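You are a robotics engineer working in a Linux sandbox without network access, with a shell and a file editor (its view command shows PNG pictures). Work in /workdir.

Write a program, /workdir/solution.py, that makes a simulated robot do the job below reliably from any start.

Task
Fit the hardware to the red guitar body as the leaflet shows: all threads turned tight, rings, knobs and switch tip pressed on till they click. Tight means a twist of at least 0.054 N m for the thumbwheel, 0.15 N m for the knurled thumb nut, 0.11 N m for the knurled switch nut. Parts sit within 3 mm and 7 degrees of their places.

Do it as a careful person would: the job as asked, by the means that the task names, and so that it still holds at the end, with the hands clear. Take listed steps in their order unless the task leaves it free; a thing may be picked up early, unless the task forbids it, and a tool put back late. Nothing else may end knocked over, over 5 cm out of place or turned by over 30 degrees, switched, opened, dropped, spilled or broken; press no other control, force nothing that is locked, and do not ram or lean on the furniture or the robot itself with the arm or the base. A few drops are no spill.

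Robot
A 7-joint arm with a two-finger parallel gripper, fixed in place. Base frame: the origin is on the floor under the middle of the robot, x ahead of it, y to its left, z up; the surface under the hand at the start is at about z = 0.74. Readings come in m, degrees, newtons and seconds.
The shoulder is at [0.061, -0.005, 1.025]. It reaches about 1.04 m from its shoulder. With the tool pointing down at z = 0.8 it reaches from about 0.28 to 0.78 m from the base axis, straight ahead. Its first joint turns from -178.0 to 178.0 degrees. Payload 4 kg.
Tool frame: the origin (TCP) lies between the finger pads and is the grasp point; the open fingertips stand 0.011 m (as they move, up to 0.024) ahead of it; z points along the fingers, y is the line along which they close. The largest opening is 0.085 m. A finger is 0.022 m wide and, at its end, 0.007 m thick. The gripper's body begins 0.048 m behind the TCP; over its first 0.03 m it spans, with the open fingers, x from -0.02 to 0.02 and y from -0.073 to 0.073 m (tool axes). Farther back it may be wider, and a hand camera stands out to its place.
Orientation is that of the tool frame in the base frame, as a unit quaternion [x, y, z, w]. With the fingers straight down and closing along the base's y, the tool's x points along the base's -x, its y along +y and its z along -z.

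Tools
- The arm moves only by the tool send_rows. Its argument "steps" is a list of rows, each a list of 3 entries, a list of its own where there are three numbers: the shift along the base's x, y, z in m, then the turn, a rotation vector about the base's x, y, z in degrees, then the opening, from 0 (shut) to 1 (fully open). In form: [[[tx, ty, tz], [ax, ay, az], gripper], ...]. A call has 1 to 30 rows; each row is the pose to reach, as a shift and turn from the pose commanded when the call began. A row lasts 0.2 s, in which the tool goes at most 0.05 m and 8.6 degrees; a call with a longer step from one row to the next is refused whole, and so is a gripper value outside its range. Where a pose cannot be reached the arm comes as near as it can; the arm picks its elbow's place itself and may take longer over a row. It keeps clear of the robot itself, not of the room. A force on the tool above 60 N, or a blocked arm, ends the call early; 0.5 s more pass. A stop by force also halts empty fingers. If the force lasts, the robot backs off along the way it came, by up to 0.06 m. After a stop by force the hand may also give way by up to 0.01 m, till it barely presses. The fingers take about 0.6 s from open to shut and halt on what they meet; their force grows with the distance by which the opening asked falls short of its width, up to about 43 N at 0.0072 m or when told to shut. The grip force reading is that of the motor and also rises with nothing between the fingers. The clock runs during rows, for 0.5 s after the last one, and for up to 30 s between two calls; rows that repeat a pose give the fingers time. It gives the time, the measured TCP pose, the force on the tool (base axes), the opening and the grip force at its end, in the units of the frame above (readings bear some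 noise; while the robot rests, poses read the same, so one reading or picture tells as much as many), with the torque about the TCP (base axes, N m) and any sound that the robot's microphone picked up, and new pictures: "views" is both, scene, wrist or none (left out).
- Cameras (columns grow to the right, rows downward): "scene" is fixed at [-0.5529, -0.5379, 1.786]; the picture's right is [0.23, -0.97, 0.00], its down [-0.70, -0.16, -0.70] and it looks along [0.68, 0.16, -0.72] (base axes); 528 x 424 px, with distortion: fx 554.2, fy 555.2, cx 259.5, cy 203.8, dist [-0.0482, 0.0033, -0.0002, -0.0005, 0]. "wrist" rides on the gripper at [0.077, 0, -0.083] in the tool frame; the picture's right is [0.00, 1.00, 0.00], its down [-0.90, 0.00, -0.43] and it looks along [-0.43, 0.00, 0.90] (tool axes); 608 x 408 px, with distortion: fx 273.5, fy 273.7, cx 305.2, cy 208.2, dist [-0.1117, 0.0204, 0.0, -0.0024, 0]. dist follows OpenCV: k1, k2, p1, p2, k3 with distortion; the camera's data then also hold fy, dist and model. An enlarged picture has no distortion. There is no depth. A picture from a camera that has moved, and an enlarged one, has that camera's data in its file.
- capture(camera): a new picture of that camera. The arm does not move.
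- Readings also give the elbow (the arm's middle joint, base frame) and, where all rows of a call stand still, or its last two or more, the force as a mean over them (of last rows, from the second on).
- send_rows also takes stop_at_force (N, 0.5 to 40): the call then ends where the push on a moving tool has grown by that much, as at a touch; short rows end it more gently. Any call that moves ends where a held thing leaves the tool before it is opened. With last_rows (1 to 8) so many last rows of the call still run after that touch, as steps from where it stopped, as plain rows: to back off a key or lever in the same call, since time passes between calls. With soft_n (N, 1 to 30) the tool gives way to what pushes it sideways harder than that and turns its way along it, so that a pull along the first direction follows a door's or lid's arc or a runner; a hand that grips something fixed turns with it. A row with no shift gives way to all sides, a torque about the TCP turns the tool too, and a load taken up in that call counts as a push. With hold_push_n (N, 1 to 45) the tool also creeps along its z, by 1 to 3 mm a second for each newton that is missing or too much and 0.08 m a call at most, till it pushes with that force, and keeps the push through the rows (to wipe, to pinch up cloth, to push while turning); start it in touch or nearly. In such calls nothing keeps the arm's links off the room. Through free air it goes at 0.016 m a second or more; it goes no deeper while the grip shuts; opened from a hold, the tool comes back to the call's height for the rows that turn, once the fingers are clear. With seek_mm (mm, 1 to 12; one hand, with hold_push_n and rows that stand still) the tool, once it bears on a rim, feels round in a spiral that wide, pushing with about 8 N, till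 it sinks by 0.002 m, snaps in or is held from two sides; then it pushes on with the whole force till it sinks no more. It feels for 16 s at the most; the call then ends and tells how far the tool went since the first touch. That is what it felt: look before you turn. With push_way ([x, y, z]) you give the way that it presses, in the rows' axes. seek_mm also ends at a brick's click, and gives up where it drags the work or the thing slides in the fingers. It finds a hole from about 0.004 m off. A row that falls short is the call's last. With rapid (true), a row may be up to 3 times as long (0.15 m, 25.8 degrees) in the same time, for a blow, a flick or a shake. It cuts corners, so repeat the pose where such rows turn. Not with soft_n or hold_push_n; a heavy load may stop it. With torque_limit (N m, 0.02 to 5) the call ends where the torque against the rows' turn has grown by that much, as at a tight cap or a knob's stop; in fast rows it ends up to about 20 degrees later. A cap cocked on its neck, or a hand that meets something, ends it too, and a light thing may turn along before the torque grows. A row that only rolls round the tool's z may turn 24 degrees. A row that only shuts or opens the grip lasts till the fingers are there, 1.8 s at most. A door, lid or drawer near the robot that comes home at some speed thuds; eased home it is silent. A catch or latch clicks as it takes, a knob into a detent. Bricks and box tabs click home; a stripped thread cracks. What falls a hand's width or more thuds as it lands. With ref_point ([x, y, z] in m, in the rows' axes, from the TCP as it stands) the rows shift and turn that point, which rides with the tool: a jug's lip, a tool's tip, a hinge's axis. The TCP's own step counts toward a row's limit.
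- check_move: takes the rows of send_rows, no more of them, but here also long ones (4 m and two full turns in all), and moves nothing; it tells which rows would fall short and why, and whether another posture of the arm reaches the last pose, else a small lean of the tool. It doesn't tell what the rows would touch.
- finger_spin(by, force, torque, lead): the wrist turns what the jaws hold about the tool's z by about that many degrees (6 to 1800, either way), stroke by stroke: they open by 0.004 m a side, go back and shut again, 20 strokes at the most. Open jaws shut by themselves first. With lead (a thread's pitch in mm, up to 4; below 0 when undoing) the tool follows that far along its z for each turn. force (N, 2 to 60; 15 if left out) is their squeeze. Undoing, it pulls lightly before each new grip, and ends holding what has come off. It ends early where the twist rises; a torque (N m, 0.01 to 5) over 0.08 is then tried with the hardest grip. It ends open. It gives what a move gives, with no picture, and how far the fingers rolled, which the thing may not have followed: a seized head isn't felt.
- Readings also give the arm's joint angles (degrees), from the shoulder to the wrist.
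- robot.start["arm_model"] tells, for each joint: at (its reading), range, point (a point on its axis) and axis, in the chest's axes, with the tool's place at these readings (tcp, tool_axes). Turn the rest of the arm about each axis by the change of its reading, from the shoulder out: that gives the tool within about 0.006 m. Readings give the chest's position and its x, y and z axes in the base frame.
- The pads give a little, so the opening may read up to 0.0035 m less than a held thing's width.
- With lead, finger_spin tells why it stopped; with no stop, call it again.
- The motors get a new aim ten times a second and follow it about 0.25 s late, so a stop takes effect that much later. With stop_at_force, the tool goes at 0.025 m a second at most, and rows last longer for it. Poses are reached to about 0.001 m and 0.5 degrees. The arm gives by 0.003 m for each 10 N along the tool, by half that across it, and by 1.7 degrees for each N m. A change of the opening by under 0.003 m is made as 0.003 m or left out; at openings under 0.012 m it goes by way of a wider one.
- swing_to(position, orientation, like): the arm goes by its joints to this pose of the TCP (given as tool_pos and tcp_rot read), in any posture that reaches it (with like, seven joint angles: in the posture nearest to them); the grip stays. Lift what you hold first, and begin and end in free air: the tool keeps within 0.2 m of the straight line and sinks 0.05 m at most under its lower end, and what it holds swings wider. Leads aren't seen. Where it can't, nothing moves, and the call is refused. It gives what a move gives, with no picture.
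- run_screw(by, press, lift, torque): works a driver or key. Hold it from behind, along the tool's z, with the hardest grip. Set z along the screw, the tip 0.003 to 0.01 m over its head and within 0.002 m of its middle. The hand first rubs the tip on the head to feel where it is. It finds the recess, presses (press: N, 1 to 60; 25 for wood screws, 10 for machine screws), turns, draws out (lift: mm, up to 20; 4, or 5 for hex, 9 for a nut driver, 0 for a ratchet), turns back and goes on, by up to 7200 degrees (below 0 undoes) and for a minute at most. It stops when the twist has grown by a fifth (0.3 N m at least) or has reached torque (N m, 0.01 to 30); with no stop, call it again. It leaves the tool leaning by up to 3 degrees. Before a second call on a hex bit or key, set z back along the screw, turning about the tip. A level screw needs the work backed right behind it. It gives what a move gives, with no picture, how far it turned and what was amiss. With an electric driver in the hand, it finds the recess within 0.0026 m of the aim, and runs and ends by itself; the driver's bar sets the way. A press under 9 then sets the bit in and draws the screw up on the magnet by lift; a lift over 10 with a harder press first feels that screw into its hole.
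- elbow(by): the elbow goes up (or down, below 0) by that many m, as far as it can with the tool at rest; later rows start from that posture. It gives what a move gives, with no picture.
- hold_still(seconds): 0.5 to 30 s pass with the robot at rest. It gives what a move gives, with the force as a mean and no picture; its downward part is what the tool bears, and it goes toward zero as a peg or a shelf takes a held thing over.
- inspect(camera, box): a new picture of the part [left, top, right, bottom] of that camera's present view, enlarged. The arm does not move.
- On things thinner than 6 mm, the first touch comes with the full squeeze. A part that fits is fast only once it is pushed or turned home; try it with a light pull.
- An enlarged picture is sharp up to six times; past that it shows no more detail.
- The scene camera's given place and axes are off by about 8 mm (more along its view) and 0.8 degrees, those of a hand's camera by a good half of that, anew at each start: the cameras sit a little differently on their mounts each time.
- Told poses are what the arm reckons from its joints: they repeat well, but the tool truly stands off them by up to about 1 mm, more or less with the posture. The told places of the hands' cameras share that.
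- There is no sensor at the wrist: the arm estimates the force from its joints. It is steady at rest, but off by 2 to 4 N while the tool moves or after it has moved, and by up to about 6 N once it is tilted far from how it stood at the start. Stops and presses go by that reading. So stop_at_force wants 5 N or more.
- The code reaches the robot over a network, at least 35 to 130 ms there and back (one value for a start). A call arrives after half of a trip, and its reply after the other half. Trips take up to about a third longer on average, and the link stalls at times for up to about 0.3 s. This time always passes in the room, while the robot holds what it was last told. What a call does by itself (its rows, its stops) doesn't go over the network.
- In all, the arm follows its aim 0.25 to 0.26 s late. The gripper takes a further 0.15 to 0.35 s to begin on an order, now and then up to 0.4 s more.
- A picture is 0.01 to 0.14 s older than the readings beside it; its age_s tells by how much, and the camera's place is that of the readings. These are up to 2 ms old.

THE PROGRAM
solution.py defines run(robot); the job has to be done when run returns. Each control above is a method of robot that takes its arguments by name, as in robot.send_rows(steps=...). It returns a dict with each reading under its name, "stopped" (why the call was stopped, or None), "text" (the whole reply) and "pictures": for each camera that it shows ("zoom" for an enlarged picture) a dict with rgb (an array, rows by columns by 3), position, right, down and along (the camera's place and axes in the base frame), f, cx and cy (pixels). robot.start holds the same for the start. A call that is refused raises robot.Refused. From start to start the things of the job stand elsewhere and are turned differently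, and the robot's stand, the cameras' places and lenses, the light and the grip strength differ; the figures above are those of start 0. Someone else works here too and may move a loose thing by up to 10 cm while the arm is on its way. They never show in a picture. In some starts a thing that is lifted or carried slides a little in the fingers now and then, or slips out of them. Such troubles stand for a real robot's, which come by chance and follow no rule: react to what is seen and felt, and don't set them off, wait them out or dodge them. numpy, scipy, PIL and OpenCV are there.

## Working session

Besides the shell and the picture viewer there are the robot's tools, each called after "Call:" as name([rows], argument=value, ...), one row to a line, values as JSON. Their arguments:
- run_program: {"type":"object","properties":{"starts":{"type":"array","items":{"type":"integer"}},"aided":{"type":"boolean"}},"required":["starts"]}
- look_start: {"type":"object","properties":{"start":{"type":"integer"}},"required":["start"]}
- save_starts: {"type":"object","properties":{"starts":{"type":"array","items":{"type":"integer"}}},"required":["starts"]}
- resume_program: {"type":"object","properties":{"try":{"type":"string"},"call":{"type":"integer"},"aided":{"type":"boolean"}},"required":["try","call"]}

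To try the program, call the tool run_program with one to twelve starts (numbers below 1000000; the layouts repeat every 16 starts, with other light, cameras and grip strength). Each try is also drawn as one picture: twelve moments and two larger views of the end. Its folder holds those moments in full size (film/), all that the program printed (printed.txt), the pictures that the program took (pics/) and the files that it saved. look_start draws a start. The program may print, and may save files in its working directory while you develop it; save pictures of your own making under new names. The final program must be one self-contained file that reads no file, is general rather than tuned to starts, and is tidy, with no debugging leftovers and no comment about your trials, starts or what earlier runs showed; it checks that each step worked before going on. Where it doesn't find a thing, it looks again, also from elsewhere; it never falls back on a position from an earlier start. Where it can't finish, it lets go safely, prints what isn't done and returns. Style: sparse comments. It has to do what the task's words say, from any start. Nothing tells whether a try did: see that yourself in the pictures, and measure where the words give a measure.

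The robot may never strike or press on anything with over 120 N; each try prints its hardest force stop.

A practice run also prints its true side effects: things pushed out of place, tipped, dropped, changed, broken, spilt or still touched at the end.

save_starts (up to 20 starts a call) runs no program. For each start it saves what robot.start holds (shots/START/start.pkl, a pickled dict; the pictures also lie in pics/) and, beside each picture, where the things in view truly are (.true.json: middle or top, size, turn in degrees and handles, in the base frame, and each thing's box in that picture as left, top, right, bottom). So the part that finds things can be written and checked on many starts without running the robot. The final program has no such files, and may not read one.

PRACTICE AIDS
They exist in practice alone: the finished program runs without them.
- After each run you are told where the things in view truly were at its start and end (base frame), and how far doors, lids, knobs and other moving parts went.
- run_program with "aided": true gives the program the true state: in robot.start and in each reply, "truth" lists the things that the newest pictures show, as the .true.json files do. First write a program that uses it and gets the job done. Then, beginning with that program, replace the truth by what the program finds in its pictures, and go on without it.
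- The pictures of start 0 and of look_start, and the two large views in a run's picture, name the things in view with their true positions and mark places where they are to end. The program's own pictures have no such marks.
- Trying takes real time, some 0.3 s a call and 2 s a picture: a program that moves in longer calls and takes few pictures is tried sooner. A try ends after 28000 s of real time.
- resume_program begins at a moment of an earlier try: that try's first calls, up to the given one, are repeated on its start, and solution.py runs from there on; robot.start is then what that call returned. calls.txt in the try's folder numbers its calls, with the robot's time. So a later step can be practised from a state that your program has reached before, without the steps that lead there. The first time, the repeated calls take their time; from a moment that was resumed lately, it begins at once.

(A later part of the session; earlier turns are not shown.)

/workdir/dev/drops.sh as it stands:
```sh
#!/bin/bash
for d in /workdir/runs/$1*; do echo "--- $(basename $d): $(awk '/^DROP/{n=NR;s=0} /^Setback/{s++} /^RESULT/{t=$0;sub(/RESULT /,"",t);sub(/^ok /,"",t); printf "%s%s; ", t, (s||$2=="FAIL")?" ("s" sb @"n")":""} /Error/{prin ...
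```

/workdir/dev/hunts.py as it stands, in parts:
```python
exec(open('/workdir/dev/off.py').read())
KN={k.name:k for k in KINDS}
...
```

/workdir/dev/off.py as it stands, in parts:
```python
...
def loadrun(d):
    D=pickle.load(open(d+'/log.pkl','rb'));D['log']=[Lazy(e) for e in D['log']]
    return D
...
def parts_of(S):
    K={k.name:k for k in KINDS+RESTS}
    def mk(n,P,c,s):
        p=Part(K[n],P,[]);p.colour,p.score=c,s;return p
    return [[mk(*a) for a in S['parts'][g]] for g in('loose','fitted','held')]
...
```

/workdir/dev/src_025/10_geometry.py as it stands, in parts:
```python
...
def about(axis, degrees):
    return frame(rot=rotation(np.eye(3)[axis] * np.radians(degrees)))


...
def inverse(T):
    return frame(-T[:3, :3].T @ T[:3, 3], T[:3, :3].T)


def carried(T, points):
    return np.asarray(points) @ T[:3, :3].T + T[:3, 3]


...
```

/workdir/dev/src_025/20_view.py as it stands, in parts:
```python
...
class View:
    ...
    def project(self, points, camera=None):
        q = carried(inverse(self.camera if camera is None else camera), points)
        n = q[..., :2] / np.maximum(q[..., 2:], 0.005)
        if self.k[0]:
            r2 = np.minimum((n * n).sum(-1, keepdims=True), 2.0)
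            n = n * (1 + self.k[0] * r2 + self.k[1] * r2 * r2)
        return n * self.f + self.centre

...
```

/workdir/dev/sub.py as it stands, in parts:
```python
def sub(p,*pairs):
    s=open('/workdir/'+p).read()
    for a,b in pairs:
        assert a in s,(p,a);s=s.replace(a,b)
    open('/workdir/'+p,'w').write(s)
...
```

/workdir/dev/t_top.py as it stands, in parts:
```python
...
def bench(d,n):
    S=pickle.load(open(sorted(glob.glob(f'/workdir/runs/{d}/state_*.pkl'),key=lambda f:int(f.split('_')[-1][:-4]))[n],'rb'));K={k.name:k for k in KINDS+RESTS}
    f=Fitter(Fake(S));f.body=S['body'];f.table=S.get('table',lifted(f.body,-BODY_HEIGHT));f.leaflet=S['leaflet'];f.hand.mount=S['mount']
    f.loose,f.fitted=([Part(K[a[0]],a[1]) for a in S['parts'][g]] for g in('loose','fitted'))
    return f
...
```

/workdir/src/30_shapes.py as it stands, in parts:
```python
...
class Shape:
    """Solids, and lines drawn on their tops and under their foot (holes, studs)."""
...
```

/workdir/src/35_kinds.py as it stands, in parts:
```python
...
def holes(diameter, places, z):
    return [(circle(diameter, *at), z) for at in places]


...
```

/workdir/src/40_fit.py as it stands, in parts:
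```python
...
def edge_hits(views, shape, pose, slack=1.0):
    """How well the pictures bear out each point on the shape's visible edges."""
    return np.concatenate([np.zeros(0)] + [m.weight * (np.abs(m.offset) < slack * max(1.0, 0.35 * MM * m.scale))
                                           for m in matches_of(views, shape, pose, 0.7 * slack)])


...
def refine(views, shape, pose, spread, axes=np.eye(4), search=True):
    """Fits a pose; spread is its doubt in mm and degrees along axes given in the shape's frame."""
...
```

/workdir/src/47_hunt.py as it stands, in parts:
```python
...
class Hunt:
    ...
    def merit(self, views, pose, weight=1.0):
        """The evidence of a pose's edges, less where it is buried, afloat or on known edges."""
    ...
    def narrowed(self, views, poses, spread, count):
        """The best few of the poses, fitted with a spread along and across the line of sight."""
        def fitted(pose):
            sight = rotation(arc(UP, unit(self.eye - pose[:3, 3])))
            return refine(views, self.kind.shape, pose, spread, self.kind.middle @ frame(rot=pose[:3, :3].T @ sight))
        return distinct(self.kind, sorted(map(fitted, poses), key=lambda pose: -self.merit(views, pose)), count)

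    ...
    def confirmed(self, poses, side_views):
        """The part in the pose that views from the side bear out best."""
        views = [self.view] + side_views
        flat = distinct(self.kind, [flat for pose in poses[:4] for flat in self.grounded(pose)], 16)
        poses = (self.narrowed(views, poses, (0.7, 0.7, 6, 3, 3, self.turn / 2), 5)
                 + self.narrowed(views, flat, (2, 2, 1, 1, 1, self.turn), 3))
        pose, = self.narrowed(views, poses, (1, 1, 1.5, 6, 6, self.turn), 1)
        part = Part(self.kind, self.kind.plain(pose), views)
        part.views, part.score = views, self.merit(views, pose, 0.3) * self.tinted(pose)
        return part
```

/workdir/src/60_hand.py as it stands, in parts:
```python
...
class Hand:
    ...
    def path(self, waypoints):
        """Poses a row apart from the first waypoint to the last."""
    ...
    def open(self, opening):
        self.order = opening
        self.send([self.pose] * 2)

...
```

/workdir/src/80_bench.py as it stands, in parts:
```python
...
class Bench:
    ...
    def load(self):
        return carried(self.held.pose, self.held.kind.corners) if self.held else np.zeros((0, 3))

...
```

```bash
cd /workdir; cat src/87_fitting.py src/90_run.py; cat dev/e13.py dev/e10.py dev/devtools.py
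```

```text
# ---------------------------------------------------------------- the job

# The fingers turn a nut by sweep degrees a stroke, their tips so many mm above the body and offset from its axis.
Stroke = namedtuple("Stroke", "tips offset sweep")
Thread = namedtuple("Thread", "turns torque first last")
WHEEL_THREAD = Thread(3, 0.14, Stroke(1.8, 0, 210), Stroke(1.8, 0, 210))
SWITCH_THREAD = Thread(6, 0.2, Stroke(3.5, 0, 210), Stroke(3.5, 0, 210))
STUD_THREAD = Thread(6, 0.25, Stroke(18.2, 0, 210), Stroke(12.5, 3, 34))


class Job:
    """A part's place on the body; heights (mm) of the fitting's top, and of the part's foot when put on and when home."""

    def __init__(self, name, kind, at, entry, rest, home, thread=None):
        self.name, self.kind, self.at, self.thread = name, kind, at, thread
        self.seat, self.depth, self.play = level(np.r_[at, home] * MM), (entry - home) * MM, (rest - home) * MM
        self.press = rest > home and not thread


JOBS = ([Job("thumbwheel", WHEEL, at, 19.1, 5.4, 3.1, WHEEL_THREAD) for at in POSTS]
        + [Job("switch washer", WASHER, SWITCH, 21, 0, 0), Job("tailpiece", TAILPIECE, (-133, 0), 21.1, 2.1, 2.1),
           Job("switch nut", SWITCH_NUT, SWITCH, 21, 8.1, 2, SWITCH_THREAD)]
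        + [Job("thumb nut", THUMB_NUT, at, 21.1, 17.7, 10, STUD_THREAD) for at in STUDS]
        + [Job("pad", PAD, at, 0, -20, -20) for at in CAVITIES]
        + [Job(f"{colour} pickup", PICKUP, at, 0, -12, -12) for colour, at in zip(("black", "silver"), CAVITIES)]
        + [Job("ring", RING, at, 10, 1.6, 0) for at in CAVITIES]
        + [Job("pickguard", GUARD, (48.8, -73.3), 13.2, 7, 7), Job("bridge", BRIDGE, (-89, 0), 19.1, 8.1, 8.1),
           Job("switch tip", TIP, SWITCH, 21, 13.5, 12)]
        + [Job(f"{colour} knob", KNOB, at, 12.2, 3.8, 2.3) for colour, at in zip(("black", "black", "gold", "gold"), POTS)])


class Fitter(Handler):
    """Fits the parts one by one."""

    def choose(self, job):
        """The easiest part to take among those that suit; the dark ones of a kind are fitted first."""
        while job.kind in self.missing:
            self.search(job.kind)
        wanted = sum(other.name == job.name for other in JOBS[len(self.fitted):])
        parts = sorted((part for part in self.loose if part.kind is job.kind), key=lambda part: part.colour[0])
        for part in parts:
            if apart(part.pose, self.body @ job.seat) < job.kind.radius + job.depth:
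                return part
        return min(parts[:wanted], key=lambda part: -5 * part.on_body + min(
            (grip.cost for grip in grips(part, self.relief(part), self.hand)), default=99))

    def hindrance(self, job, part):
        """A loose part that must be moved before this one can be taken and fitted."""
        place = Part(job.kind, self.body @ job.seat)
        for other in self.loose:
            if other is not part and other.on_body and other.gap_to(place) < 0.022:
                return other
        self.study(part)
        return self.neighbour_to_move(part)

    def seat_under(self, job, part):
        """The job's seat, turned as the part is, if the part already lies on its fitting."""
        seat, corners = self.body @ job.seat, job.kind.corners
        turn = heading((inverse(seat) @ part.pose)[:3, 0])
        seat = seat @ about(2, turn - wrapped(turn, job.kind.period) if job.kind.period else turn)
        off = carried(inverse(seat) @ part.pose, corners) - corners
        sunk = job.kind is PAD and np.abs(off[:, :2]).max() < 0.008 and part.middle[2] < self.body[2, 3]
        if sunk or np.abs(off[:, :2]).max() < 0.0018 and off[:, 2].max() < job.play + 0.0025:
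            return seat

    def put_on(self, job):
        """Gets a suitable part onto its fitting, changing the grip as need be; tells whether it was not there yet."""
        for _ in range(10):
            if not self.held:
                part = self.choose(job)
                seat = self.seat_under(job, part)
                if seat is not None:
                    self.loose.remove(part)
                    self.placed, part.pose = part, seat
                    return False
                target = self.hindrance(job, part) or part
                target.hinders = target is not part
                self.grasp(target, self.approach(target))
                part.views = []
            if self.grip.final and not self.held.hinders:
                seat = self.insert(job)
                if job.press and tilt_of(self.hand.pose) < 10:
                    self.press_on()
                self.placed = Part(job.kind, seat)
                self.let_go(0.007)
                return True
            self.failed_grips.append(self.grip.tool)
            self.set_aside()
        raise Setback(f"the {job.name} cannot be taken upright")

    def sight_body(self, at):
        """The body's pose as the fittings near a place show it from here."""
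        def near(p):
            return np.hypot(*np.subtract(p, at)) < 60
        solids = sum((FITTINGS[place] for place in FITTINGS if near(place)), [])
        solids += [Solid(circle(job.kind.width / MM, *job.at), *(job.seat[2, 3] + np.r_[0, job.kind.height]) / MM)
                   for job in JOBS[:len(self.fitted)] if job.thread and near(job.at)]
        shape = Shape(solids, [rim for place, rim in RIMS.items() if near(place)])
        points = np.vstack([solid.corners for solid in shape.solids] + [p for p, _ in shape.marks])
        view = self.look(carried(self.body, padded(points, 0.006)))
        view.screens.append((self.held.kind.shape, view.tool @ self.held.pose))
        fits = [refine([view], shape, self.body, (doubt, doubt, 0.01, 0.01, 0.01, 0.01), frame(np.r_[at, 0] * MM))
                for doubt in (0.6, 2.5)]
        score, body = max(((support([view], shape, fit) - 0.15 * i, fit) for i, fit in enumerate(fits)),
                          key=lambda fit: fit[0])
        if score > 0.55 and apart(body, self.body) > 0.0012:
            self.move_body(body)
        return body if score > 0.45 else self.body

    def insert(self, job):
        """Lowers the held part onto its fitting as far as it or the fingers will go; gives its seat."""
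        hand, relief, part = self.hand, self.relief(), self.held

        def tool(body, turn, height=0.0):
            return lifted(body @ job.seat @ about(2, turn) @ inverse(part.pose), height)
        cost, turn = min((self.strain(relief, tool(self.body, turn), 0.008)[0], turn)
                         for turn in range(0, 360, job.kind.period or 10))
        if cost == np.inf:
            raise self.spoiled("cannot be brought to its place in this grip")
        above = tool(self.body, turn, job.depth + 0.014)
        aside = (-0.02, 0, 0) if job.kind.radius < 0.015 else (-0.03, job.kind.width / 2 + 0.018, 0)
        aside = frame(carried(level((0, 0, 0), heading(above[:3, 0])), aside)) @ above
        headroom = max(self.headroom(relief, T) for T in hand.path([aside, above]))
        self.travel(lifted(aside, headroom))
        self.check_hold()
        body, relief = self.sight_body(job.at), self.relief()
        hand.line(tool(body, turn, job.depth + 0.014 + headroom))
        hand.settle(tool(body, turn, job.depth + 0.002))
        rise = max(-0.001, relief.intrusion(tool(body, turn), (hand.width, hand.width + 0.006)) + 0.0008)
        stop = max(rise, job.play)
        enough = stop + np.clip((job.depth - stop) / 2, 0.002, 0.003)
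        self.feel_hold()
        hand.clicked = False
        height = rise + hand.lower(tool(body, turn, rise))
        for _ in range(3):
            if height > enough and job.kind is not PAD:
                hand.push(9, seek_mm=3)
                height = rise + hand.pose[2, 3] - tool(body, turn, rise)[2, 3]
        self.feel_hold()
        if height > enough and job.kind is not PAD:
            hand.line(tool(body, turn, job.depth + 0.01), 0.005)
            part.misses += 1
            raise Setback(f"the {job.name} did not go on") if part.misses % 2 else self.spoiled("does not go on")
        return body @ job.seat @ about(2, turn)

    def wring(self, job, tool):
        """Whether the nut bears its torque."""
        hand = self.hand
        hand.settle(tool)
        outcome = hand.ask("finger_spin", by=14, torque=job.thread.torque, lead=0.05)
        hand.open(hand.order)
        return "rose to the torque" in str(outcome)

    def tighten(self, job, fresh):
        """Runs a nut down its thread in long strokes, then with the fingers deep beside it till it is tight."""
        hand, across = self.hand, self.body[:3, 1]
        turns, _, first, last = job.thread
        wide, shut = job.kind.width + 0.007, job.kind.width - 0.003

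        def tool(stroke, turn):
            axis = np.r_[self.placed.pose[:2, 3], self.body[2, 3] + stroke.tips * MM + fingertip(job.kind.width)]
            return level(axis, turn) @ pointing(across * np.copysign(stroke.offset * MM, job.at[1]), heading(across))

        def turning(stroke, turn):
            now = wrapped(heading(hand.pose[:3, 0]) - heading(across))
            return [tool(stroke, a) for a in np.linspace(now, turn, 3 + int(abs(turn - now) / (8 if stroke.offset else 23)))]

        def twist(stroke, **limit):
            hand.roll(turning(stroke, stroke.sweep / 2), wide)
            return hand.roll(turning(stroke, -stroke.sweep / 2), shut, **limit)

        def get_round(stroke):
            hand.order = wide
            self.travel(lifted(tool(stroke, 0), 0.025))
            hand.settle(lifted(tool(stroke, 0), 0.019))
            return hand.lower(tool(stroke, 0)) < 0.002
        left, tight = 360 * turns, False
        if not get_round(first if fresh else last):
            return False
        if fresh:
            for _ in range(int(0.8 * left / first.sweep)):
                twist(first)
                left -= first.sweep
            if first != last:
                hand.roll(turning(first, 0), wide)
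                if not get_round(last):
                    return False
        for count in range(360 * turns // last.sweep + 15):
            if twist(last, torque_limit=0.33) or count >= left // last.sweep:
                turn = 6 + (10 if last.offset else 15) * (1 - count % 3)
                hand.roll(turning(last, turn), wide)
                tight = all(self.wring(job, tool(last, turn)) for _ in range(2))
                if tight:
                    break
        hand.line(lifted(hand.pose, 0.035), 0.01)
        hand.ask("elbow", by=0.2)
        return tight

    def press_on(self):
        for force in (25, 38):
            if not self.hand.clicked:
                self.hand.lower(lifted(self.hand.pose, -(force + 10) * ARM_GIVE - 0.004), force)
        if not self.hand.clicked:
            self.hand.push(45)

    def touch(self, job, seat):
        """Sets the fingertips on a placed part; gives the tool's pose where it would be seated."""
        hand = self.hand
        hand.order = 0.041 * (job.kind is RING)
        tool = pointing(carried(seat, UP * job.kind.height) + UP * fingertip(hand.order), heading(self.body[:3, 1]))
        above = lifted(tool, max(0.025, job.depth + 0.008))
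        self.travel(above)
        hand.settle(lifted(above, -0.006))
        hand.lower(lifted(tool, -0.004))
        return tool

    def press(self, job, seat):
        """Presses a part home with the fingertips."""
        tool = self.touch(job, seat)
        self.press_on()
        self.hand.line(lifted(tool, 0.035), 0.01)
        if not self.hand.clicked:
            raise Setback(f"the {job.name} did not click")

    def tamp(self, job, seat):
        """Whether a pad is felt on its cavity's floor, after pushes on its middle and its ends if need be."""
        hand = self.hand
        for y in (0, -0.022, 0.022, 0):
            tool = self.touch(job, seat @ frame([0, y, 0]))
            if hand.pose[2, 3] > tool[2, 3] + 0.0012:
                hand.lower(lifted(tool, -0.004), 15)
            error = hand.pose[2, 3] - tool[2, 3]
            hand.line(lifted(tool, 0.045), 0.01)
            if y == 0 and not 0.002 < error < job.depth - 0.003:
                return abs(error) < 0.002
        return False

    def sits(self, job, leeway=0.0):
        """Whether the placed part is seen on its seat, or at most leeway above it."""
        for yaw in (0, 50, -50):
            if yaw > 0:
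                self.check_body()
            seat = self.placed.pose
            if yaw:
                self.travel(self.viewpoint(seat[:3, 3], 0.19, yaw, 0))
            view = self.view_of(seat, job.kind, 0.012)
            view.screens.append((CAVITY_WALLS, self.body))
            pose = refine([view], job.kind.shape, lifted(seat, leeway / 2), (0.4, 0.4, 2.5, 1, 1, 0.5))
            x, y, z = carried(inverse(seat), pose[:3, 3])
            if (support([view], job.kind.shape, pose) > 0.6 and np.hypot(x, y) < 0.0025
                    and -0.003 < z < leeway + 0.0025 and tilt_of(pose) < 5):
                return True
        return False

    def fit(self, job):
        hand = self.hand
        fresh = not self.placed and self.put_on(job)
        part, seen = self.placed, bool(self.placed.views)
        if job.press and not hand.clicked and (seen or self.sits(job, 0.005)):
            self.press(job, part.pose)
        fast = self.tighten(job, fresh) if job.thread else hand.clicked or not job.press
        if fast and job.kind is THUMB_NUT:
            self.check_body()
        done = fast and (self.tamp(job, part.pose) if job.kind is PAD else seen or self.sits(job))
        self.placed = None
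        if not done:
            raise self.lost(part, "is not in its place")
        self.fitted.append(part)
        hand.clicked, self.failed_grips = False, []

    def recover(self):
        """Comes free after a setback."""
        hand = self.hand
        if self.grip:
            self.failed_grips.append(self.grip.tool)
        hand.unload()
        if self.slipped:
            print(f"Also, {self.lost(self.held, 'has slipped out of the fingers')}.")
        if self.held:
            hand.line(hand.within_reach(lifted(hand.pose, 0.01)), 0.01)
        else:
            self.let_go()
        if hand.flipped:
            hand.unflip()
        if self.loose and not self.held:
            self.check_body()

    def persist(self, step, *arguments):
        """Repeats a step after setbacks, now and then taking stock of the whole bench."""
        for attempt in range(16):
            self.mind_time()
            try:
                if attempt:
                    self.recover()
                if attempt % 5 == 4 and self.loose and not (self.held or self.placed):
                    self.take_stock()
                return step(*arguments)
            except Setback as setback:
                print(f"Setback: {setback}.")
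        raise Defeat("too many setbacks in a row")

    def withdraw(self):
        """Lays down what is still held and takes the hand away."""
        hand = self.hand
        if self.held:
            try:
                self.set_aside()
            except Setback:
                hand.line(lifted(hand.pose, -0.15), 0.005, stop_at_force=7)
                self.let_go()
        hand.line(hand.within_reach(lifted(hand.pose, 0.08)))


def run(robot):
    fitter = Fitter(robot)
    try:
        fitter.persist(fitter.find_body)
        fitter.persist(fitter.survey)
        for job in JOBS:
            fitter.persist(fitter.fit, job)
    except (Defeat, Setback) as trouble:
        print(f"Giving up: {trouble}.")
    try:
        fitter.withdraw()
    except (Defeat, Setback) as trouble:
        print(f"The hand could not be withdrawn: {trouble}.")
    left = JOBS[len(fitter.fitted):]
    print("Not fitted: " + ", ".join(job.name for job in left) if left else "All the hardware is fitted.")
TRUTH=[[]]
_zoom=Hand.zoom
def _z(s,centre,half):
    size=np.array(s.lens["rgb"].shape[1::-1]);half=np.clip(half,size/12,size/2);centre=np.clip(centre,half,size-half)
    r=s.robot.inspect(camera="wrist",box=[int(c) for c in np.r_[centre-half,centre+half].round()])
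    t=r.get('truth') or [];TRUTH[0]=t.get('things',t) if isinstance(t,dict) else t
    return r["pictures"]["zoom"]
Hand.zoom=_z
_keep=keep
def keep(tag,view,**k): _keep(tag,view,truth=[(t['name'],t['centre'],t['yaw'],t['tilt']) for t in TRUTH[0] if 'centre' in t and 'tilt' in t],**k)
def truth_near(f,kind,p):
    c=[t for t in TRUTH[0] if t['name'].endswith(kind.name) and 'centre' in t]
    if not c: return 'no truth'
    t=min(c,key=lambda t:np.linalg.norm(t['centre']-p))
    return f"true {carried(inverse(f.table),t['centre'])*1e3} tilt {t.get('tilt')} off {np.linalg.norm(t['centre']-p)*1e3:.0f}"
_hunt=Fitter.hunt
def _h(s,kind,x,y,yaw,half=.065):
    LOG.append(dict(tag='hunt',call=CALLS[0],kind=kind.name,at=(x,y,yaw,half),state={k:v for k,v in state(s).items() if k in('body','table','leaflet','parts')}));n=len(s.loose)
    _hunt(s,kind,x,y,yaw,half)
    if len(s.loose)>n: p=s.loose[-1];print(f'  FOUND score {p.score:.2f} tilt {np.degrees(np.arccos(np.clip(p.pose[2,2],-1,1))):.0f}',truth_near(s,kind,p.middle))
Fitter.hunt=_h
def run(robot):
    global PATIENCE
    R=Traced(robot);f=Fitter(R);R.bench=f;hand=f.hand
    rnd=np.random.default_rng(int(abs(robot.start['tool_pos'][0]*1e6)+abs(robot.start['tool_pos'][1]*1e4)+globals().get('SEED',0)))
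    now=lambda:hand.reply['clock']
    def acquire(job):
        for _ in range(10):
            if not f.held:
                part=f.choose(job);f.study(part);target=f.neighbour_to_move(part) or part
                target.hinders=target is not part
                f.grasp(target,f.approach(target));part.views=[]
            if f.grip.final and not f.held.hinders:
                f.travel(lifted(hand.pose,.02));f.check_hold();print('  HELD',truth_near(f,job.kind,carried(hand.pose,f.held.middle)));return
            f.failed_grips.append(f.grip.tool);f.set_aside()
        raise Setback('cannot be taken upright')
    def drop(job):
        for _ in range(200):
            mode=rnd.integers(3)
            if mode==0: at=np.array(job.at)+rnd.normal(size=2)*18
            elif mode==1: o=along(BODY_OUTLINE,0,5)[0];at=o[rnd.integers(len(o)),:2]*1e3+rnd.normal(size=2)*8
            else: at=rnd.uniform((-330,-120),(300,100))
            if not(-130<at[1]<110): continue
            p=carried(f.body,np.r_[at,0]*MM);T=pointing(p,hand.bearing(p)+rnd.uniform(-100,100),rnd.uniform(-10,25));relief=f.relief()
            T[2,3]=TABLE_Z;T=lifted(T,f.headroom(relief,T)+rnd.uniform(0,.03))
            if hand.joints(T) and relief.gap(T,.085,f.load)>.02 and hand.keeps_clear(T): break
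        f.travel(T);f.feel_hold();hand.open(min(hand.width+.004,.085));print('DROP',job.kind.name,at,f'from {(T[2,3]-TABLE_Z)*1e3:.0f}')
        f.lost(f.held,'dropped')
    try:
        f.persist(f.find_body);f.persist(f.survey);print('MISSING',[k.name for k in f.missing]);mark(f,'surveyed')
        names=globals().get('NAMES') or ['tailpiece']*3+['bridge']*3+['black pickup']*2+['pad','ring','pickguard','switch washer','thumbwheel','thumb nut','switch nut','switch tip','black knob','gold knob']
        bad=set()
        for name in rnd.permutation(names*2):
            job=next(j for j in JOBS if j.name==name)
            if now()>globals().get('CAP',2400) or job.kind in bad: continue
            print('=====',job.name,job.at);PATIENCE=now()+500;t0=None
            try:
                f.persist(acquire,job);f.persist(lambda:(f.held or acquire(job),drop(job)));t0=now();PATIENCE=t0+700;f.failed_grips=[]
                f.recover();f.persist(acquire,job);print(f'RESULT ok {name} {now()-t0:.0f}s')
                f.held.hinders=True;PATIENCE=now()+500;f.persist(lambda:f.held and f.set_aside());f.failed_grips=[];mark(f,'done')
            except (Defeat,Setback) as e:
                print(f'RESULT FAIL {name} {now()-(t0 or now()):.0f}s',e);bad.add(job.kind);PATIENCE=now()+500;f.withdraw()
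    except Exception: _tb.print_exc(file=_sys.stdout)
    dump();print(' '*3000);print('END')
_rough=rough_body
def rough_body(v):
    r=_rough(v);print('rough',round(float(r[0]),2));return r
_loc=locate_body
def locate_body(*a,**k):
    r=_loc(*a,**k);print('loc',round(float(r[0]),2),end=' ');return r
_cal=calibrate
def calibrate(*a):
    r=_cal(*a);print('cal',round(r[2]*1e3,2));return r
def run(robot):
    R=Traced(robot);f=Fitter(R);R.bench=f;hand=f.hand
    try:
        if 'STATE' in globals(): restore(f,STATE)
        else:
            f.persist(f.find_body);f.persist(f.survey);print([(p.kind.name,round(float(p.score),2)) for p in f.loose],f.leaflet,'MISSING',[k.name for k in f.missing]);mark(f,'surveyed')
        for job in JOBS[len(f.fitted):globals().get('LIMIT')]:
            print('=====',job.name,job.at)
            f.persist(f.fit,job);mark(f,'done')
    except Exception: _tb.print_exc(file=_sys.stdout)
    try:
        f.withdraw()
        for x in (-.11,.06):
            hand.order=.085;f.travel(hand.aimed(carried(f.body,[x,0,0]),.3,heading(f.body[:3,1]),15));hand.look(carried(f.body,box([x-.1,x+.1],[-.13,.13],[0])))
    except Exception: _tb.print_exc(file=_sys.stdout)
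    dump()
    print(' '*3000);print('FITTED',len(f.fitted))

import pickle, time as _time, traceback as _tb, sys as _sys
LOG=[];VERBOSE=[1];CALLS=[0];FITS=[]
np.set_printoptions(precision=1,suppress=True,linewidth=200)
def keep(tag, view, **k):
    LOG.append(dict(tag=tag,call=CALLS[0],pic=dict(jpg=cv2.imencode('.jpg',np.ascontiguousarray(view.rgb),[cv2.IMWRITE_JPEG_QUALITY,92])[1].tobytes(),f=view.f,cx=view.centre[0],cy=view.centre[1],dist=view.k),camera=view.camera,tool=view.tool,opening=view.opening,**k))
def dump(**k):
    pickle.dump(dict(log=LOG,**k),open('log.pkl','wb'))
KNOWN={'clock','tool_pos','tcp_rot','wrist_force','torque','grip_width','grip_force','joint angles','elbow','chest position','chest axes','stopped','text','pictures','truth','arm_model','stops so far'}
class Traced:
    def __init__(s,r):
        s.r=r;s.start=r.start;s.Refused=r.Refused;s.bench=None
        if 'STATE' in globals():
            s.start=dict(r.start);s.start['arm_model']=STATE['arm_model'];CALLS[0]=STATE['call']
            s.start['pictures']=dict(wrist=dict(STATE['lens'],rgb=np.zeros((408,608,3),np.uint8)))
            if 'tool_pos' not in s.start: s.start.update(STATE['reply'])
    def __getattr__(s,n):
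        f=getattr(s.r,n)
        def g(**k):
            r=f(**k);CALLS[0]+=1
            x={a:v for a,v in r.items() if a not in KNOWN and not a.startswith(('joints allow','stopped in','mean f')) and n!='elbow'}
            if n=='check_move':
                if 'every row' not in r['text']: print('   check',r['text'][:110])
            elif n not in('inspect','elbow') and (VERBOSE[0]>1 or VERBOSE[0] and (r.get('stopped') or x or n not in('send_rows','swing_to') or len(k)>1 and n=='send_rows' and 'torque_limit' not in k and k.get('stop_at_force')!=15)):
                b=s.bench.body if s.bench and s.bench.body is not None else np.eye(4)
                print(f"   #{CALLS[0]} {n[:4]} {' '.join(f'{a[:6]}={v}' for a,v in k.items() if a not in('steps','push_way','position','like','orientation'))} p{carried(inverse(b),r['tool_pos'])*1e3} F{np.array(r['wrist_force'])} w{r['grip_width']*1e3:.1f} j={r['joint angles'][5]:.0f},{r['joint angles'][6]:.0f}",(r['stopped'] or '').replace('stopped in ','').replace('the force on the tool changed by as much as was asked','touch').split(';')[0][:70],x or '')
            return r
        return g
def rel(b,P):
    Q=inverse(b)@P;return f"{Q[:3,3]*1e3} rot{np.degrees(rotvec(Q))}"
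def state(f):
    return dict(call=CALLS[0],arm_model=f.robot.start['arm_model'],lens={k:v for k,v in f.hand.lens.items() if k!='rgb'},reply={k:v for k,v in f.hand.reply.items() if k not in('pictures','truth')},body=f.body,table=f.table,mount=f.hand.mount,leaflet=f.leaflet,order=f.hand.order,offsets=f.hand.offsets,
      parts={g:[(p.kind.name,p.pose,getattr(p,'colour',None),getattr(p,'score',1)) for p in L if p] for g,L in(('loose',f.loose),('fitted',f.fitted),('held',[f.held]))})
def restore(f,S):
    K={k.name:k for k in KINDS+RESTS}
    f.body,f.hand.mount,f.leaflet,f.hand.order,f.hand.offsets=S['body'],S['mount'],S['leaflet'],S['order'],S['offsets']
    f.table=S.get('table',lifted(f.body,-BODY_HEIGHT))
    def mk(n,P,c,s):
        p=Part(K[n],P,[]);p.colour,p.score=c,s;return p
    f.loose,f.fitted,held=([mk(*a) for a in S['parts'][g]] for g in('loose','fitted','held'));f.held=held[0] if held else None
def mark(f,name):
    pickle.dump(state(f),open(f'state_{CALLS[0]}.pkl','wb'));print(f'== {name} at call {CALLS[0]} t={f.hand.reply["clock"]:.0f}')
_look=Hand.look
def _l(s,p):
    v=_look(s,p);keep('look',v,by=_sys._getframe(3).f_code.co_name);return v
Hand.look=_l
_support=support
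def support(views,shape,pose):
    r=_support(views,shape,pose);FITS.append((r,pose));del FITS[:-4];return r
def _wrap(name,show,before=lambda s,a:None):
    g=getattr(Fitter,name)
    def h(s,*a,**k):
        b=before(s,a)
        try: r=g(s,*a,**k)
        except Setback:
            print(f' [{CALLS[0]}] {name} FAILED sup',[round(float(x),2) for x,_ in FITS[-2:]]);raise
        print(f' [{CALLS[0]}] {name}',show(s,a,r,b));return r
    setattr(Fitter,name,h)
_wrap('watch',lambda s,a,r,b:f"{rel(s.table,a[0].pose)} sup {FITS[-1][0]:.2f}")
_wrap('approach',lambda s,a,r,b:f"{a[0].kind.name} final={r.final} risk={r.risk:.1f} cost={r.cost:.1f} tilt={tilt_of(r.tool):.0f} width={r.width*1e3:.0f} open={r.opening*1e3:.0f} held={r.held[:3,3]*1e3}")
_wrap('grasp',lambda s,a,r,b:f"w={s.hand.width*1e3:.1f} g={s.hand.reply['grip_force']:.0f}")
_wrap('set_aside',lambda s,a,r,b:rel(s.body,s.loose[-1].pose))
_wrap('check_body',lambda s,a,r,b:f'{rel(b,s.body)} seen {[(round(float(x),2),rel(b,P)) for x,P in FITS[-3:] if x==max(y for y,_ in FITS[-3:])][:1]}',lambda s,a:s.body)
PATIENCE=4200
_unflip=Hand.unflip
def _u(s):
    print(' UNFLIP',s.reply['joint angles']);_unflip(s);print(' ->',s.reply['joint angles'])
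Hand.unflip=_u
for _n in('scan','hunt'): _wrap(_n,lambda s,a,r,b:f"{np.array(a[1:4])*[1e3,1e3,1]} found {[(p.kind.name,rel(s.table,p.pose),round(float(p.score),2)) for p in s.loose[b:]]}",lambda s,a:len(s.loose))
_wrap('sight_body',lambda s,a,r,b:f"{((inverse(b)@r)[:2,3]*1e3)} sup {FITS[-2][0]:.2f} {FITS[-1][0]:.2f}",lambda s,a:s.body)
_wrap('check_hold',lambda s,a,r,b:f"shift {(s.held.pose-b)[:3,3]*1e3} rot {np.degrees(rotvec(s.held.pose@inverse(b)))} sup {[round(float(x),2) for x,_ in FITS[-3:]]} w={s.hand.width*1e3:.1f}",lambda s,a:s.held.pose.copy())
_wrap('insert',lambda s,a,r,b:'foot '+rel(r,s.hand.pose@s.held.pose))
_wrap('hindrance',lambda s,a,r,b:r and r.kind.name)
_wrap('take_stock',lambda s,a,r,b:[k.name for k in s.missing])
_wrap('tamp',lambda s,a,r,b:r)
_wrap('tighten',lambda s,a,r,b:f'{r} calls {CALLS[0]-b}',lambda s,a:CALLS[0])
_wrap('sits',lambda s,a,r,b:f"{r} {rel(s.placed.pose,FITS[-1][1])} sup {FITS[-1][0]:.2f}")
_conf=Hunt.confirmed
def _c(s,poses,sv):
    p=_conf(s,poses,sv);print(f'   suspect n={len(poses)} top={s.merit([s.view],poses[0]):.2f} score={p.score:.2f} at {carried(s.relief.back,p.middle)*1e3} z.up={p.pose[2,2]:.2f}');return p
Hunt.confirmed=_c
```

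```bash
cd /workdir; cat dev/bench.py dev/t_fit.py dev/mkcases.py dev/off.py; cat v/b0.txt | tail -20; ls runs | tail -20
```

```text
# usage: bench.py PREFIX kind[,kind] [all]
import os;os.environ['OMP_NUM_THREADS']=os.environ['OPENBLAS_NUM_THREADS']='1'
exec(open('/workdir/dev/hunts.py').read());cv2.setNumThreads(1)
def case(h):
    h=dict(h);h['kind']=KN[h['kind']];h['loose'],h['fitted'],_=parts_of(h['S']);h['top']=Lazy(h['top']);h['sides']=[[Lazy(e) for e in p] for p in h['sides']];return h
def sight_gap(H,pose,c):
    m=carried(pose,UP*H.kind.height/2);u=unit(np.array(c)-H.eye);d=m-c;return np.linalg.norm(d-u*(d@u))*1e3
def aim(pair):
    A=sum(np.eye(3)-np.outer(u,u) for u,_ in pair);return np.linalg.solve(A,sum((np.eye(3)-np.outer(u,u))@p for u,p in pair))
def one(i):
    h=case(CASES[i]);t=time.time();H,spot,half=setup(h);G=list(islice(H.suspects(spot,half),5));kind=h['kind']
    out=dict(i=i,id=f"{h['run'][9:]}:{h['call']}",kind=kind.name,pos=h['pos'],half=half,rank=None,neg=[],score=None,n=len(G))
    if h['pos']:
        _,c,yaw,tilt=h['truth'];out['tilt']=tilt
        out['rank']=next((k for k,g in enumerate(G) if sight_gap(H,g[0],c)<8),None)
    out['fits']=[]
    for pair in h['sides']:
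        V=[e['view'] for e in pair];P=aim([(v.camera[:3,2]+v.camera[:3,:3]@np.r_[(v.size/2-v.centre)/v.f,0],v.camera[:3,3]) for v in V] and [(unit(v.camera[:3,:3]@np.r_[(v.size/2-v.centre)/v.f,1]),v.camera[:3,3]) for v in V])
        k=min(range(len(G)),key=lambda k:sight_gap(H,G[k][0],P),default=None)
        if k is None or sight_gap(H,G[k][0],P)>25: continue
        if k==out['rank'] and out['score'] is not None: continue
        p=H.confirmed(G[k],V);out['fits'].append(p if __name__=='x' else 0)
        if h['truth'] and np.linalg.norm(p.middle-h['truth'][1])<.012:
            a=np.degrees(np.arccos(np.clip(p.pose[2,2],-1,1)));b=h['truth'][3]
            if kind.reversible: a,b=min(a,180-a),min(b,180-b)
            if out['score'] is None or p.score>out['score']: out.update(score=p.score,err=np.linalg.norm(p.middle-h['truth'][1])*1e3,dt=a-b,tilt=h['truth'][3])
        elif h['truth'] or kind in(BRIDGE,TAILPIECE,PICKUP,PAD,WASHER,GUARD) and p.score<.8: out['neg'].append((round(float(p.score),2),i))
    out['t']=time.time()-t;return out
CASES=pickle.load(open(f'/workdir/v/cases_{sys.argv[1]}.pkl','rb')) if len(sys.argv)>1 else []
if __name__=='__main__':
    from multiprocessing import Pool
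    I=[i for i,h in enumerate(CASES) if sys.argv[2]=='any' or h['kind'] in sys.argv[2].split(',')]
    with Pool(2) as P: R=P.map(one,I,1)
    for k in sorted({r['kind'] for r in R}):
        Q=[r for r in R if r['kind']==k];good=[];bad=[]
        for r in Q:
            if not r['pos']: continue
            ok=r['rank']==0 and r['score'] is not None and r['score']>.65 and r['err']<2.5 and abs(r['dt'])<12
            if ok: good.append(r['score'])
            else: bad.append(f"[{r['i']}]{r['id']} h{r['half']*1e3:.0f} t{r['tilt']} r{r['rank']}"+(f" s{r['score']:.2f} e{r['err']:.0f} d{r['dt']:.0f}" if r['score'] is not None else ''))
        N=sorted(sum((r['neg'] for r in Q),[]))[::-1]
        print(f"{k}: good {len(good)} (min {min(good,default=0):.2f} med {np.median(good or [0]):.2f}) t={np.mean([r['t'] for r in Q]):.0f}s neg {len(N)} {N[:5]}\n   ",'; '.join(bad))
# usage: t_fit.py PREFIX i j k  -> overlay of the best found pose
A=__import__('sys').argv[2:];__name__='x';exec(open('/workdir/dev/bench.py').read());ims=[]
def crop(v,im,P,kind,n=360):
    uv=v.project(carried(P,kind.corners));m=uv.mean(0);r=np.ptp(uv,axis=0).max()/2+25;k=n/2/r
    return cv2.warpAffine(im,np.float32([[k,0,n/2-m[0]*k],[0,k,n/2-m[1]*k]]),(n,n))
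for i in A:
    r=one(int(i.strip('n')));F=r['fits'];h=CASES[int(i.strip('n'))]
    if 'n' in i and h['truth']: F=[p for p in F if np.linalg.norm(p.middle-h['truth'][1])>.012]
    p=max(F,key=lambda p:p.score);print(i,round(p.score,2),rel(h['S']['table'],p.pose@p.kind.middle),h['truth'] and (carried(inverse(h['S']['table']),h['truth'][1])*1e3,h['truth'][3]))
    ims+=[crop(v,marked(v,p.kind.shape,p.pose),p.pose,p.kind) for v in p.views]
sheet(ims,6,'/workdir/v/a.png',.7)
# usage: mkcases.py RUNPREFIX -> v/cases_PREFIX.pkl
exec(open('/workdir/dev/hunts.py').read())
C=[]
for d in sorted(glob.glob(f'/workdir/runs/{sys.argv[1]}_start*')):
    seen={}
    for h in hunts(d):
        pos=off(h)<h['at'][3]*1e3-3
        key=(h['kind'].name,tuple(np.round(np.array(h['truth'][1])*100)) if pos else None,h['at'][3])
        seen[key]=seen.get(key,0)+1
        if seen[key]>(1 if pos else 2) or not pos and not h['sides']: continue
        h['pos']=pos;h['kind']=h['kind'].name;h['top']=dict(h['top']);h['sides']=[[dict(e) for e in p] for p in h['sides']];del h['loose'],h['fitted'];C.append(h)
pickle.dump(C,open(f'/workdir/v/cases_{sys.argv[1]}.pkl','wb'))
from collections import Counter
print(Counter((h['kind'],bool(h['pos'])) for h in C))
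import glob,pickle,time,sys,os
exec(''.join(open(f).read() for f in sorted(glob.glob('/workdir/src/*.py'))))
np.set_printoptions(precision=2,suppress=True,linewidth=170)
class Lazy(dict):
    def __missing__(e,k):
        if k!='view': raise KeyError(k)
        p=dict(e['pic'])
        if 'jpg' in p: p['rgb']=cv2.imdecode(np.frombuffer(p['jpg'],np.uint8),1)
        return View(p,e['camera'],e['tool'],e['opening'])
def loadrun(d):
    D=pickle.load(open(d+'/log.pkl','rb'));D['log']=[Lazy(e) for e in D['log']]
    return D
def survey_dir(s): return sorted(d for n in('008','009','010') for d in glob.glob(f'/workdir/runs/{n}_start{s}'))[-1]
def sheet(ims,cols,out,sc=1):
    H=max(i.shape[0] for i in ims);W=max(i.shape[1] for i in ims);rows=(len(ims)+cols-1)//cols
    o=np.zeros((H*rows,W*cols,3),np.uint8)
    for k,i in enumerate(ims): o[k//cols*H:k//cols*H+i.shape[0],k%cols*W:k%cols*W+i.shape[1]]=np.clip(i,0,255)
    if sc!=1: o=cv2.resize(o,None,fx=sc,fy=sc,interpolation=cv2.INTER_AREA)
    cv2.imwrite(out,o[:,:,::-1])
def overlay(view,items,colour=(0,255,0)):
    im=np.ascontiguousarray(view.rgb).copy()
    for shape,pose in items:
        p,_=shape.edges(carried(inverse(pose),view.camera[:3,3]));uv=view.project(carried(pose,p))
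        for u in uv[view.shows(uv)]: cv2.circle(im,tuple(int(a) for a in np.round(u*16)),10,colour,-1,cv2.LINE_AA,4)
    return im
class FakeRobot:
    Refused=KeyError
    def __init__(s,S):
        s.start=dict(S['reply']);s.start['arm_model']=S['arm_model'];s.start['pictures']=dict(wrist=dict(S['lens'],rgb=np.zeros((408,608,3),np.uint8)))
    def check_move(s,**k): return dict(text='')
def parts_of(S):
    K={k.name:k for k in KINDS+RESTS}
    def mk(n,P,c,s):
        p=Part(K[n],P,[]);p.colour,p.score=c,s;return p
    return [[mk(*a) for a in S['parts'][g]] for g in('loose','fitted','held')]
def fitter(d,c):
    S=pickle.load(open(f'/workdir/runs/{d}/state_{c}.pkl','rb'));f=Fitter(FakeRobot(S))
    f.body,f.table,f.hand.mount,f.leaflet,f.hand.order=S['body'],S['table'],S['mount'],S['leaflet'],S['order']
    f.loose,f.fitted,held=parts_of(S);f.held=held[0] if held else None
    return f
def put(f,T,w=None):
    f.hand.reply['tool_pos']=T[:3,3].tolist();f.hand.reply['tcp_rot']=Rotation.from_matrix(T[:3,:3]).as_quat().tolist()
    if w is not None: f.hand.reply['grip_width']=w
def rel(b,P):
    Q=inverse(b)@P;return f"{(Q[:3,3]*1e3).round(1)} z{Q[:3,2]} y{Q[:3,1]}"
pad: good 5 (min 0.81 med 0.89) t=4s neg 0 []
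    [11]0:1065 h65 t90 r0 s0.55 e2 d-6
pickguard: good 9 (min 0.77 med 0.80) t=7s neg 0 []
    
pickup: good 1 (min 0.67 med 0.67) t=6s neg 3 [0.67, 0.63, 0.41]
    [14]0:1258 h25 t0 r0 s0.57 e1 d178; [27]1:749 h25 t6 r0 s0.65 e1 d168; [28]1:817 h65 t180 r0 s0.63 e1 d-2; [43]10:490 h25 t0 r0 s0.55 e0 d179; [92]3:626 h25 t0 r0 s0.73 e1 d179; [93]3:672 h65 t90 r0 s0.62 e1 d0; [103]4:99 h25 t0 r0 s0.66 e1 d178; [104]4:146 h65 t90 r0 s0.64 e1 d0; [126]5:516 h25 t0 r0 s0.64 e1 d178; [139]5:1278 h25 t0 r0 s0.69 e0 d178; [140]5:1305 h25 t0 r0 s0.67 e1 d177; [157]8:49 h25 t0 r0 s0.69 e1 d178; [158]8:97 h65 t90 r0 s0.62 e1 d-0; [166]8:508 h25 t0 r0 s0.63 e1 d180; [167]8:553 h65 t90 r0 s0.62 e0 d-0; [173]8:1144 h25 t0 r0 s0.58 e1 d178; [176]8:1366 h25 t0 r0 s0.76 e1 d178; [177]9:51 h25 t0 r0 s0.67 e1 d178; [178]9:97 h65 t90 r0 s0.60 e1 d-0; [181]9:247 h25 t0 r0 s0.71 e0 d178
ring: good 6 (min 0.86 med 0.88) t=7s neg 1 [0.91]
    
switch nut: good 0 (min 0.00 med 0.00) t=3s neg 11 [0.95, 0.88, 0.88, 0.86, 0.85]
    
switch tip: good 0 (min 0.00 med 0.00) t=3s neg 17 [0.95, 0.93, 0.88, 0.88, 0.87]
    
switch washer: good 18 (min 0.76 med 0.90) t=3s neg 6 [0.85, 0.52, 0.52, 0.48, 0.45]
    
tailpiece: good 24 (min 0.71 med 0.87) t=9s neg 10 [0.91, 0.87, 0.81, 0.6, 0.58]
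    [32]1:1131 h65 t90 rNone s0.50 e7 d3; [38]10:273 h65 t90 r0 s0.61 e2 d1; [62]2:129 h25 t90 rNone; [63]2:132 h65 t90 r0 s0.51 e1 d-1; [65]2:230 h65 t90 rNone; [190]9:1120 h65 t90 r1 s0.64 e1 d-0
thumb nut: good 4 (min 0.74 med 0.80) t=2s neg 3 [0.92, 0.89, 0.81]
    
thumbwheel: good 4 (min 0.74 med 0.75) t=2s neg 2 [0.88, 0.87]
    
026_start23
026_start24
026_start25
026_start29
026_start31
026_start32
027_start23
028_start23
029_start0
029_start1
029_start10
029_start2
029_start3
029_start4
029_start5
029_start7
029_start8
029_start9
030_start0
031_start8
```

```bash
cd /workdir; cat dev/sub.py; python3 - <<'E'
exec(open('dev/sub.py').read())
sub('src/47_hunt.py',
("""        pose, = self.narrowed(views, poses, (1, 1, 1.5, 6, 6, self.turn), 1)
        part = Part""","""        pose, = self.narrowed(views, poses, (1, 1, 1.5, 6, 6, self.turn), 1)
        centre, back = pose @ self.kind.middle, inverse(self.kind.middle)
        poses = [centre @ about(1, roll) @ back for roll in range(0, 360, 30 if self.kind in (BRIDGE, TAILPIECE) else 180)]
        for count in (3, 1):
            poses = self.narrowed(views, poses, (1, 1, 1, 6, 6, self.turn), count) + [pose]
        pose = max(poses, key=lambda pose: self.merit(views, pose))
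        part = Part"""))
E
time timeout 570 python3 dev/bench.py 029 bridge,pickup
```

```text
def sub(p,*pairs):
    s=open('/workdir/'+p).read()
    for a,b in pairs:
        assert a in s,(p,a);s=s.replace(a,b)
    open('/workdir/'+p,'w').write(s)
def between(p,a,b,new):
    s=open('/workdir/'+p).read();i=s.index(a);j=s.index(b,i) if b else len(s)
    open('/workdir/'+p,'w').write(s[:i]+new+s[j:])
bridge: good 21 (min 0.72 med 0.92) t=12s neg 7 [(0.71, 145), (0.7, 145), (0.6, 130), (0.48, 84), (0.43, 86)]
    [82]2:1026 h65 t90 r0; [84]3:61 h65 t90 r1 s0.76 e2 d1; [128]5:678 h65 t129 r0 s0.53 e10 d-46; [143]7:166 h65 t90 r0
pickup: good 19 (min 0.69 med 0.74) t=7s neg 2 [(0.74, 53), (0.52, 127)]
    [14]0:1258 h25 t0 r0 s0.63 e1 d2; [140]5:1305 h25 t0 rNone s0.73 e1 d4
real	4m49.874s
user	9m0.145s
sys	0m21.120s
```

```bash
cd /workdir; timeout 300 python3 dev/t_fit.py 029 n145 128 n53 14 140 n130
```

```text
n145 0.71 [ 79.6 171.6   3.2] z[ 0.   -1.   -0.04] y[1.   0.   0.01] (array([-258.43,  -81.83,    6.01]), 90)
128 0.53 [-251.5  -71.8    8.1] z[-0.95  0.29  0.11] y[-0.3  -0.95 -0.07] (array([-242.95,  -76.97,    9.  ]), 129)
n53 0.74 [-39.9 -39.3  57.1] z[-0.01 -0.03  1.  ] y[ 0.85 -0.52 -0.  ] None
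14 0.63 [-225.9   98.3   14.9] z[ 0.01 -0.04  1.  ] y[ 0.85 -0.52 -0.03] (array([-226.04,   98.83,   15.  ]), 0)
140 0.73 [-188.4   15.3   56.9] z[ 0.04 -0.05  1.  ] y[0.71 0.71 0.  ] (array([-187.79,   14.95,   57.  ]), 0)
n130 0.6 [-225.6  -15.1   61.2] z[ 0.95 -0.04 -0.3 ] y[0.24 0.7  0.67] (array([-242.95,  -76.97,    9.  ]), 129)
```

View /workdir/v/a.png

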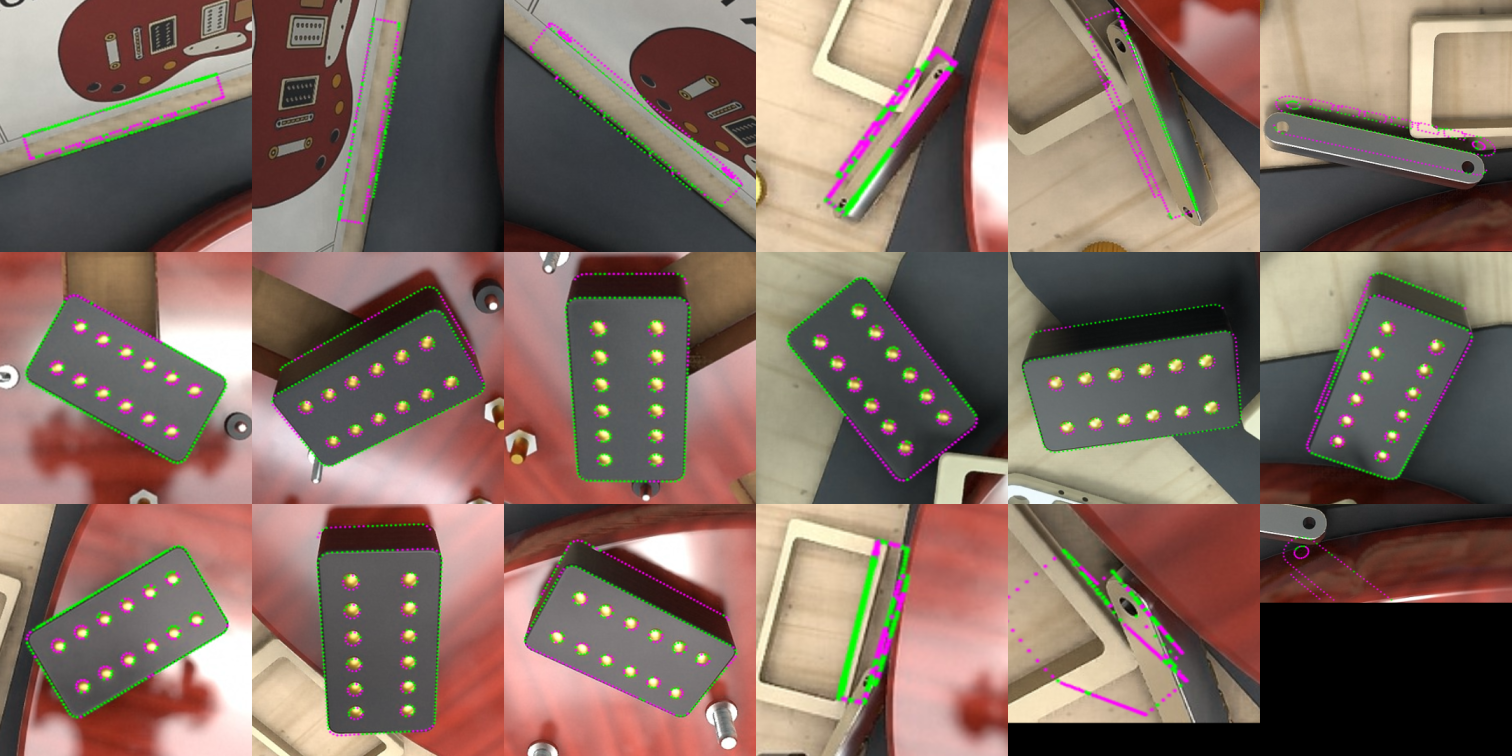

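```bash
cd /workdir; cat > dev/t_pole.py <<'E'
exec(open('/workdir/dev/off.py').read())
import re
for d in ['026_start24','026_start25','026_start32','026_start21']:
    d='/workdir/runs/'+d
    if not os.path.exists(d+'/log.pkl'): continue
    D=loadrun(d);txt=open(d+'/printed.txt').read()
    S=pickle.load(open(sorted(glob.glob(d+'/state_*.pkl'),key=lambda s:int(s.split('_')[-1][:-4]))[-1],'rb'))
    loose,fitted,_=parts_of(S)
    for p in fitted:
        if p.kind is not PICKUP: continue
        best=[]
        for e in D['log']:
            if e.get('by')!='sits': continue
            v=e['view'];uv=v.project(carried(p.pose,UP*.022))
            if np.linalg.norm(uv-v.size/2)<90:
                r=[]
                for dia in (4.0,4.3,4.6,4.9,5.2):
                    for z in (21.6,22.2):
                        sh=Shape([],holes(dia,POLES,z),2.0);P=refine([v],sh,p.pose,(.5,.5,.01,.01,.01,.5));r.append(edge_hits([v],sh,P,1.0).mean())
                print(d[-7:],p.colour.round(),np.array(r));break
E
timeout 200 python3 dev/t_pole.py
```

```text
Traceback (most recent call last):
  File "/workdir/dev/t_pole.py", line 20, in <module>
    print(d[-7:],p.colour.round(),np.array(r));break
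                 ^^^^^^^^^^^^^^
AttributeError: 'NoneType' object has no attribute 'round'
```

```bash
cd /workdir; sed -i 's/p.colour.round()/carried(inverse(S["body"]),p.pose[:3,3])[0].round(3)/' dev/t_pole.py; timeout 200 python3 dev/t_pole.py
```

```text
start24 -0.044 [0.64 0.64 0.84 0.88 0.97 0.96 0.92 0.93 0.72 0.69]
start24 0.045 [0.83 0.79 0.85 0.89 0.92 0.91 0.95 0.97 0.96 0.95]
start25 -0.045 [0.66 0.65 0.71 0.76 0.96 0.97 0.94 0.94 0.89 0.89]
start25 0.045 [0.68 0.65 0.81 0.86 0.91 0.91 0.92 0.94 0.84 0.88]
start32 -0.045 [0.69 0.69 0.84 0.92 0.93 0.93 0.87 0.87 0.54 0.54]
start32 0.045 [0.75 0.74 0.88 0.88 0.89 0.88 0.92 0.96 0.93 0.95]
start21 -0.046 [0.65 0.7  0.88 0.97 0.95 0.94 0.9  0.89 0.62 0.57]
start21 0.044 [0.76 0.76 0.88 0.87 0.94 0.93 0.97 0.96 0.97 0.97]
```

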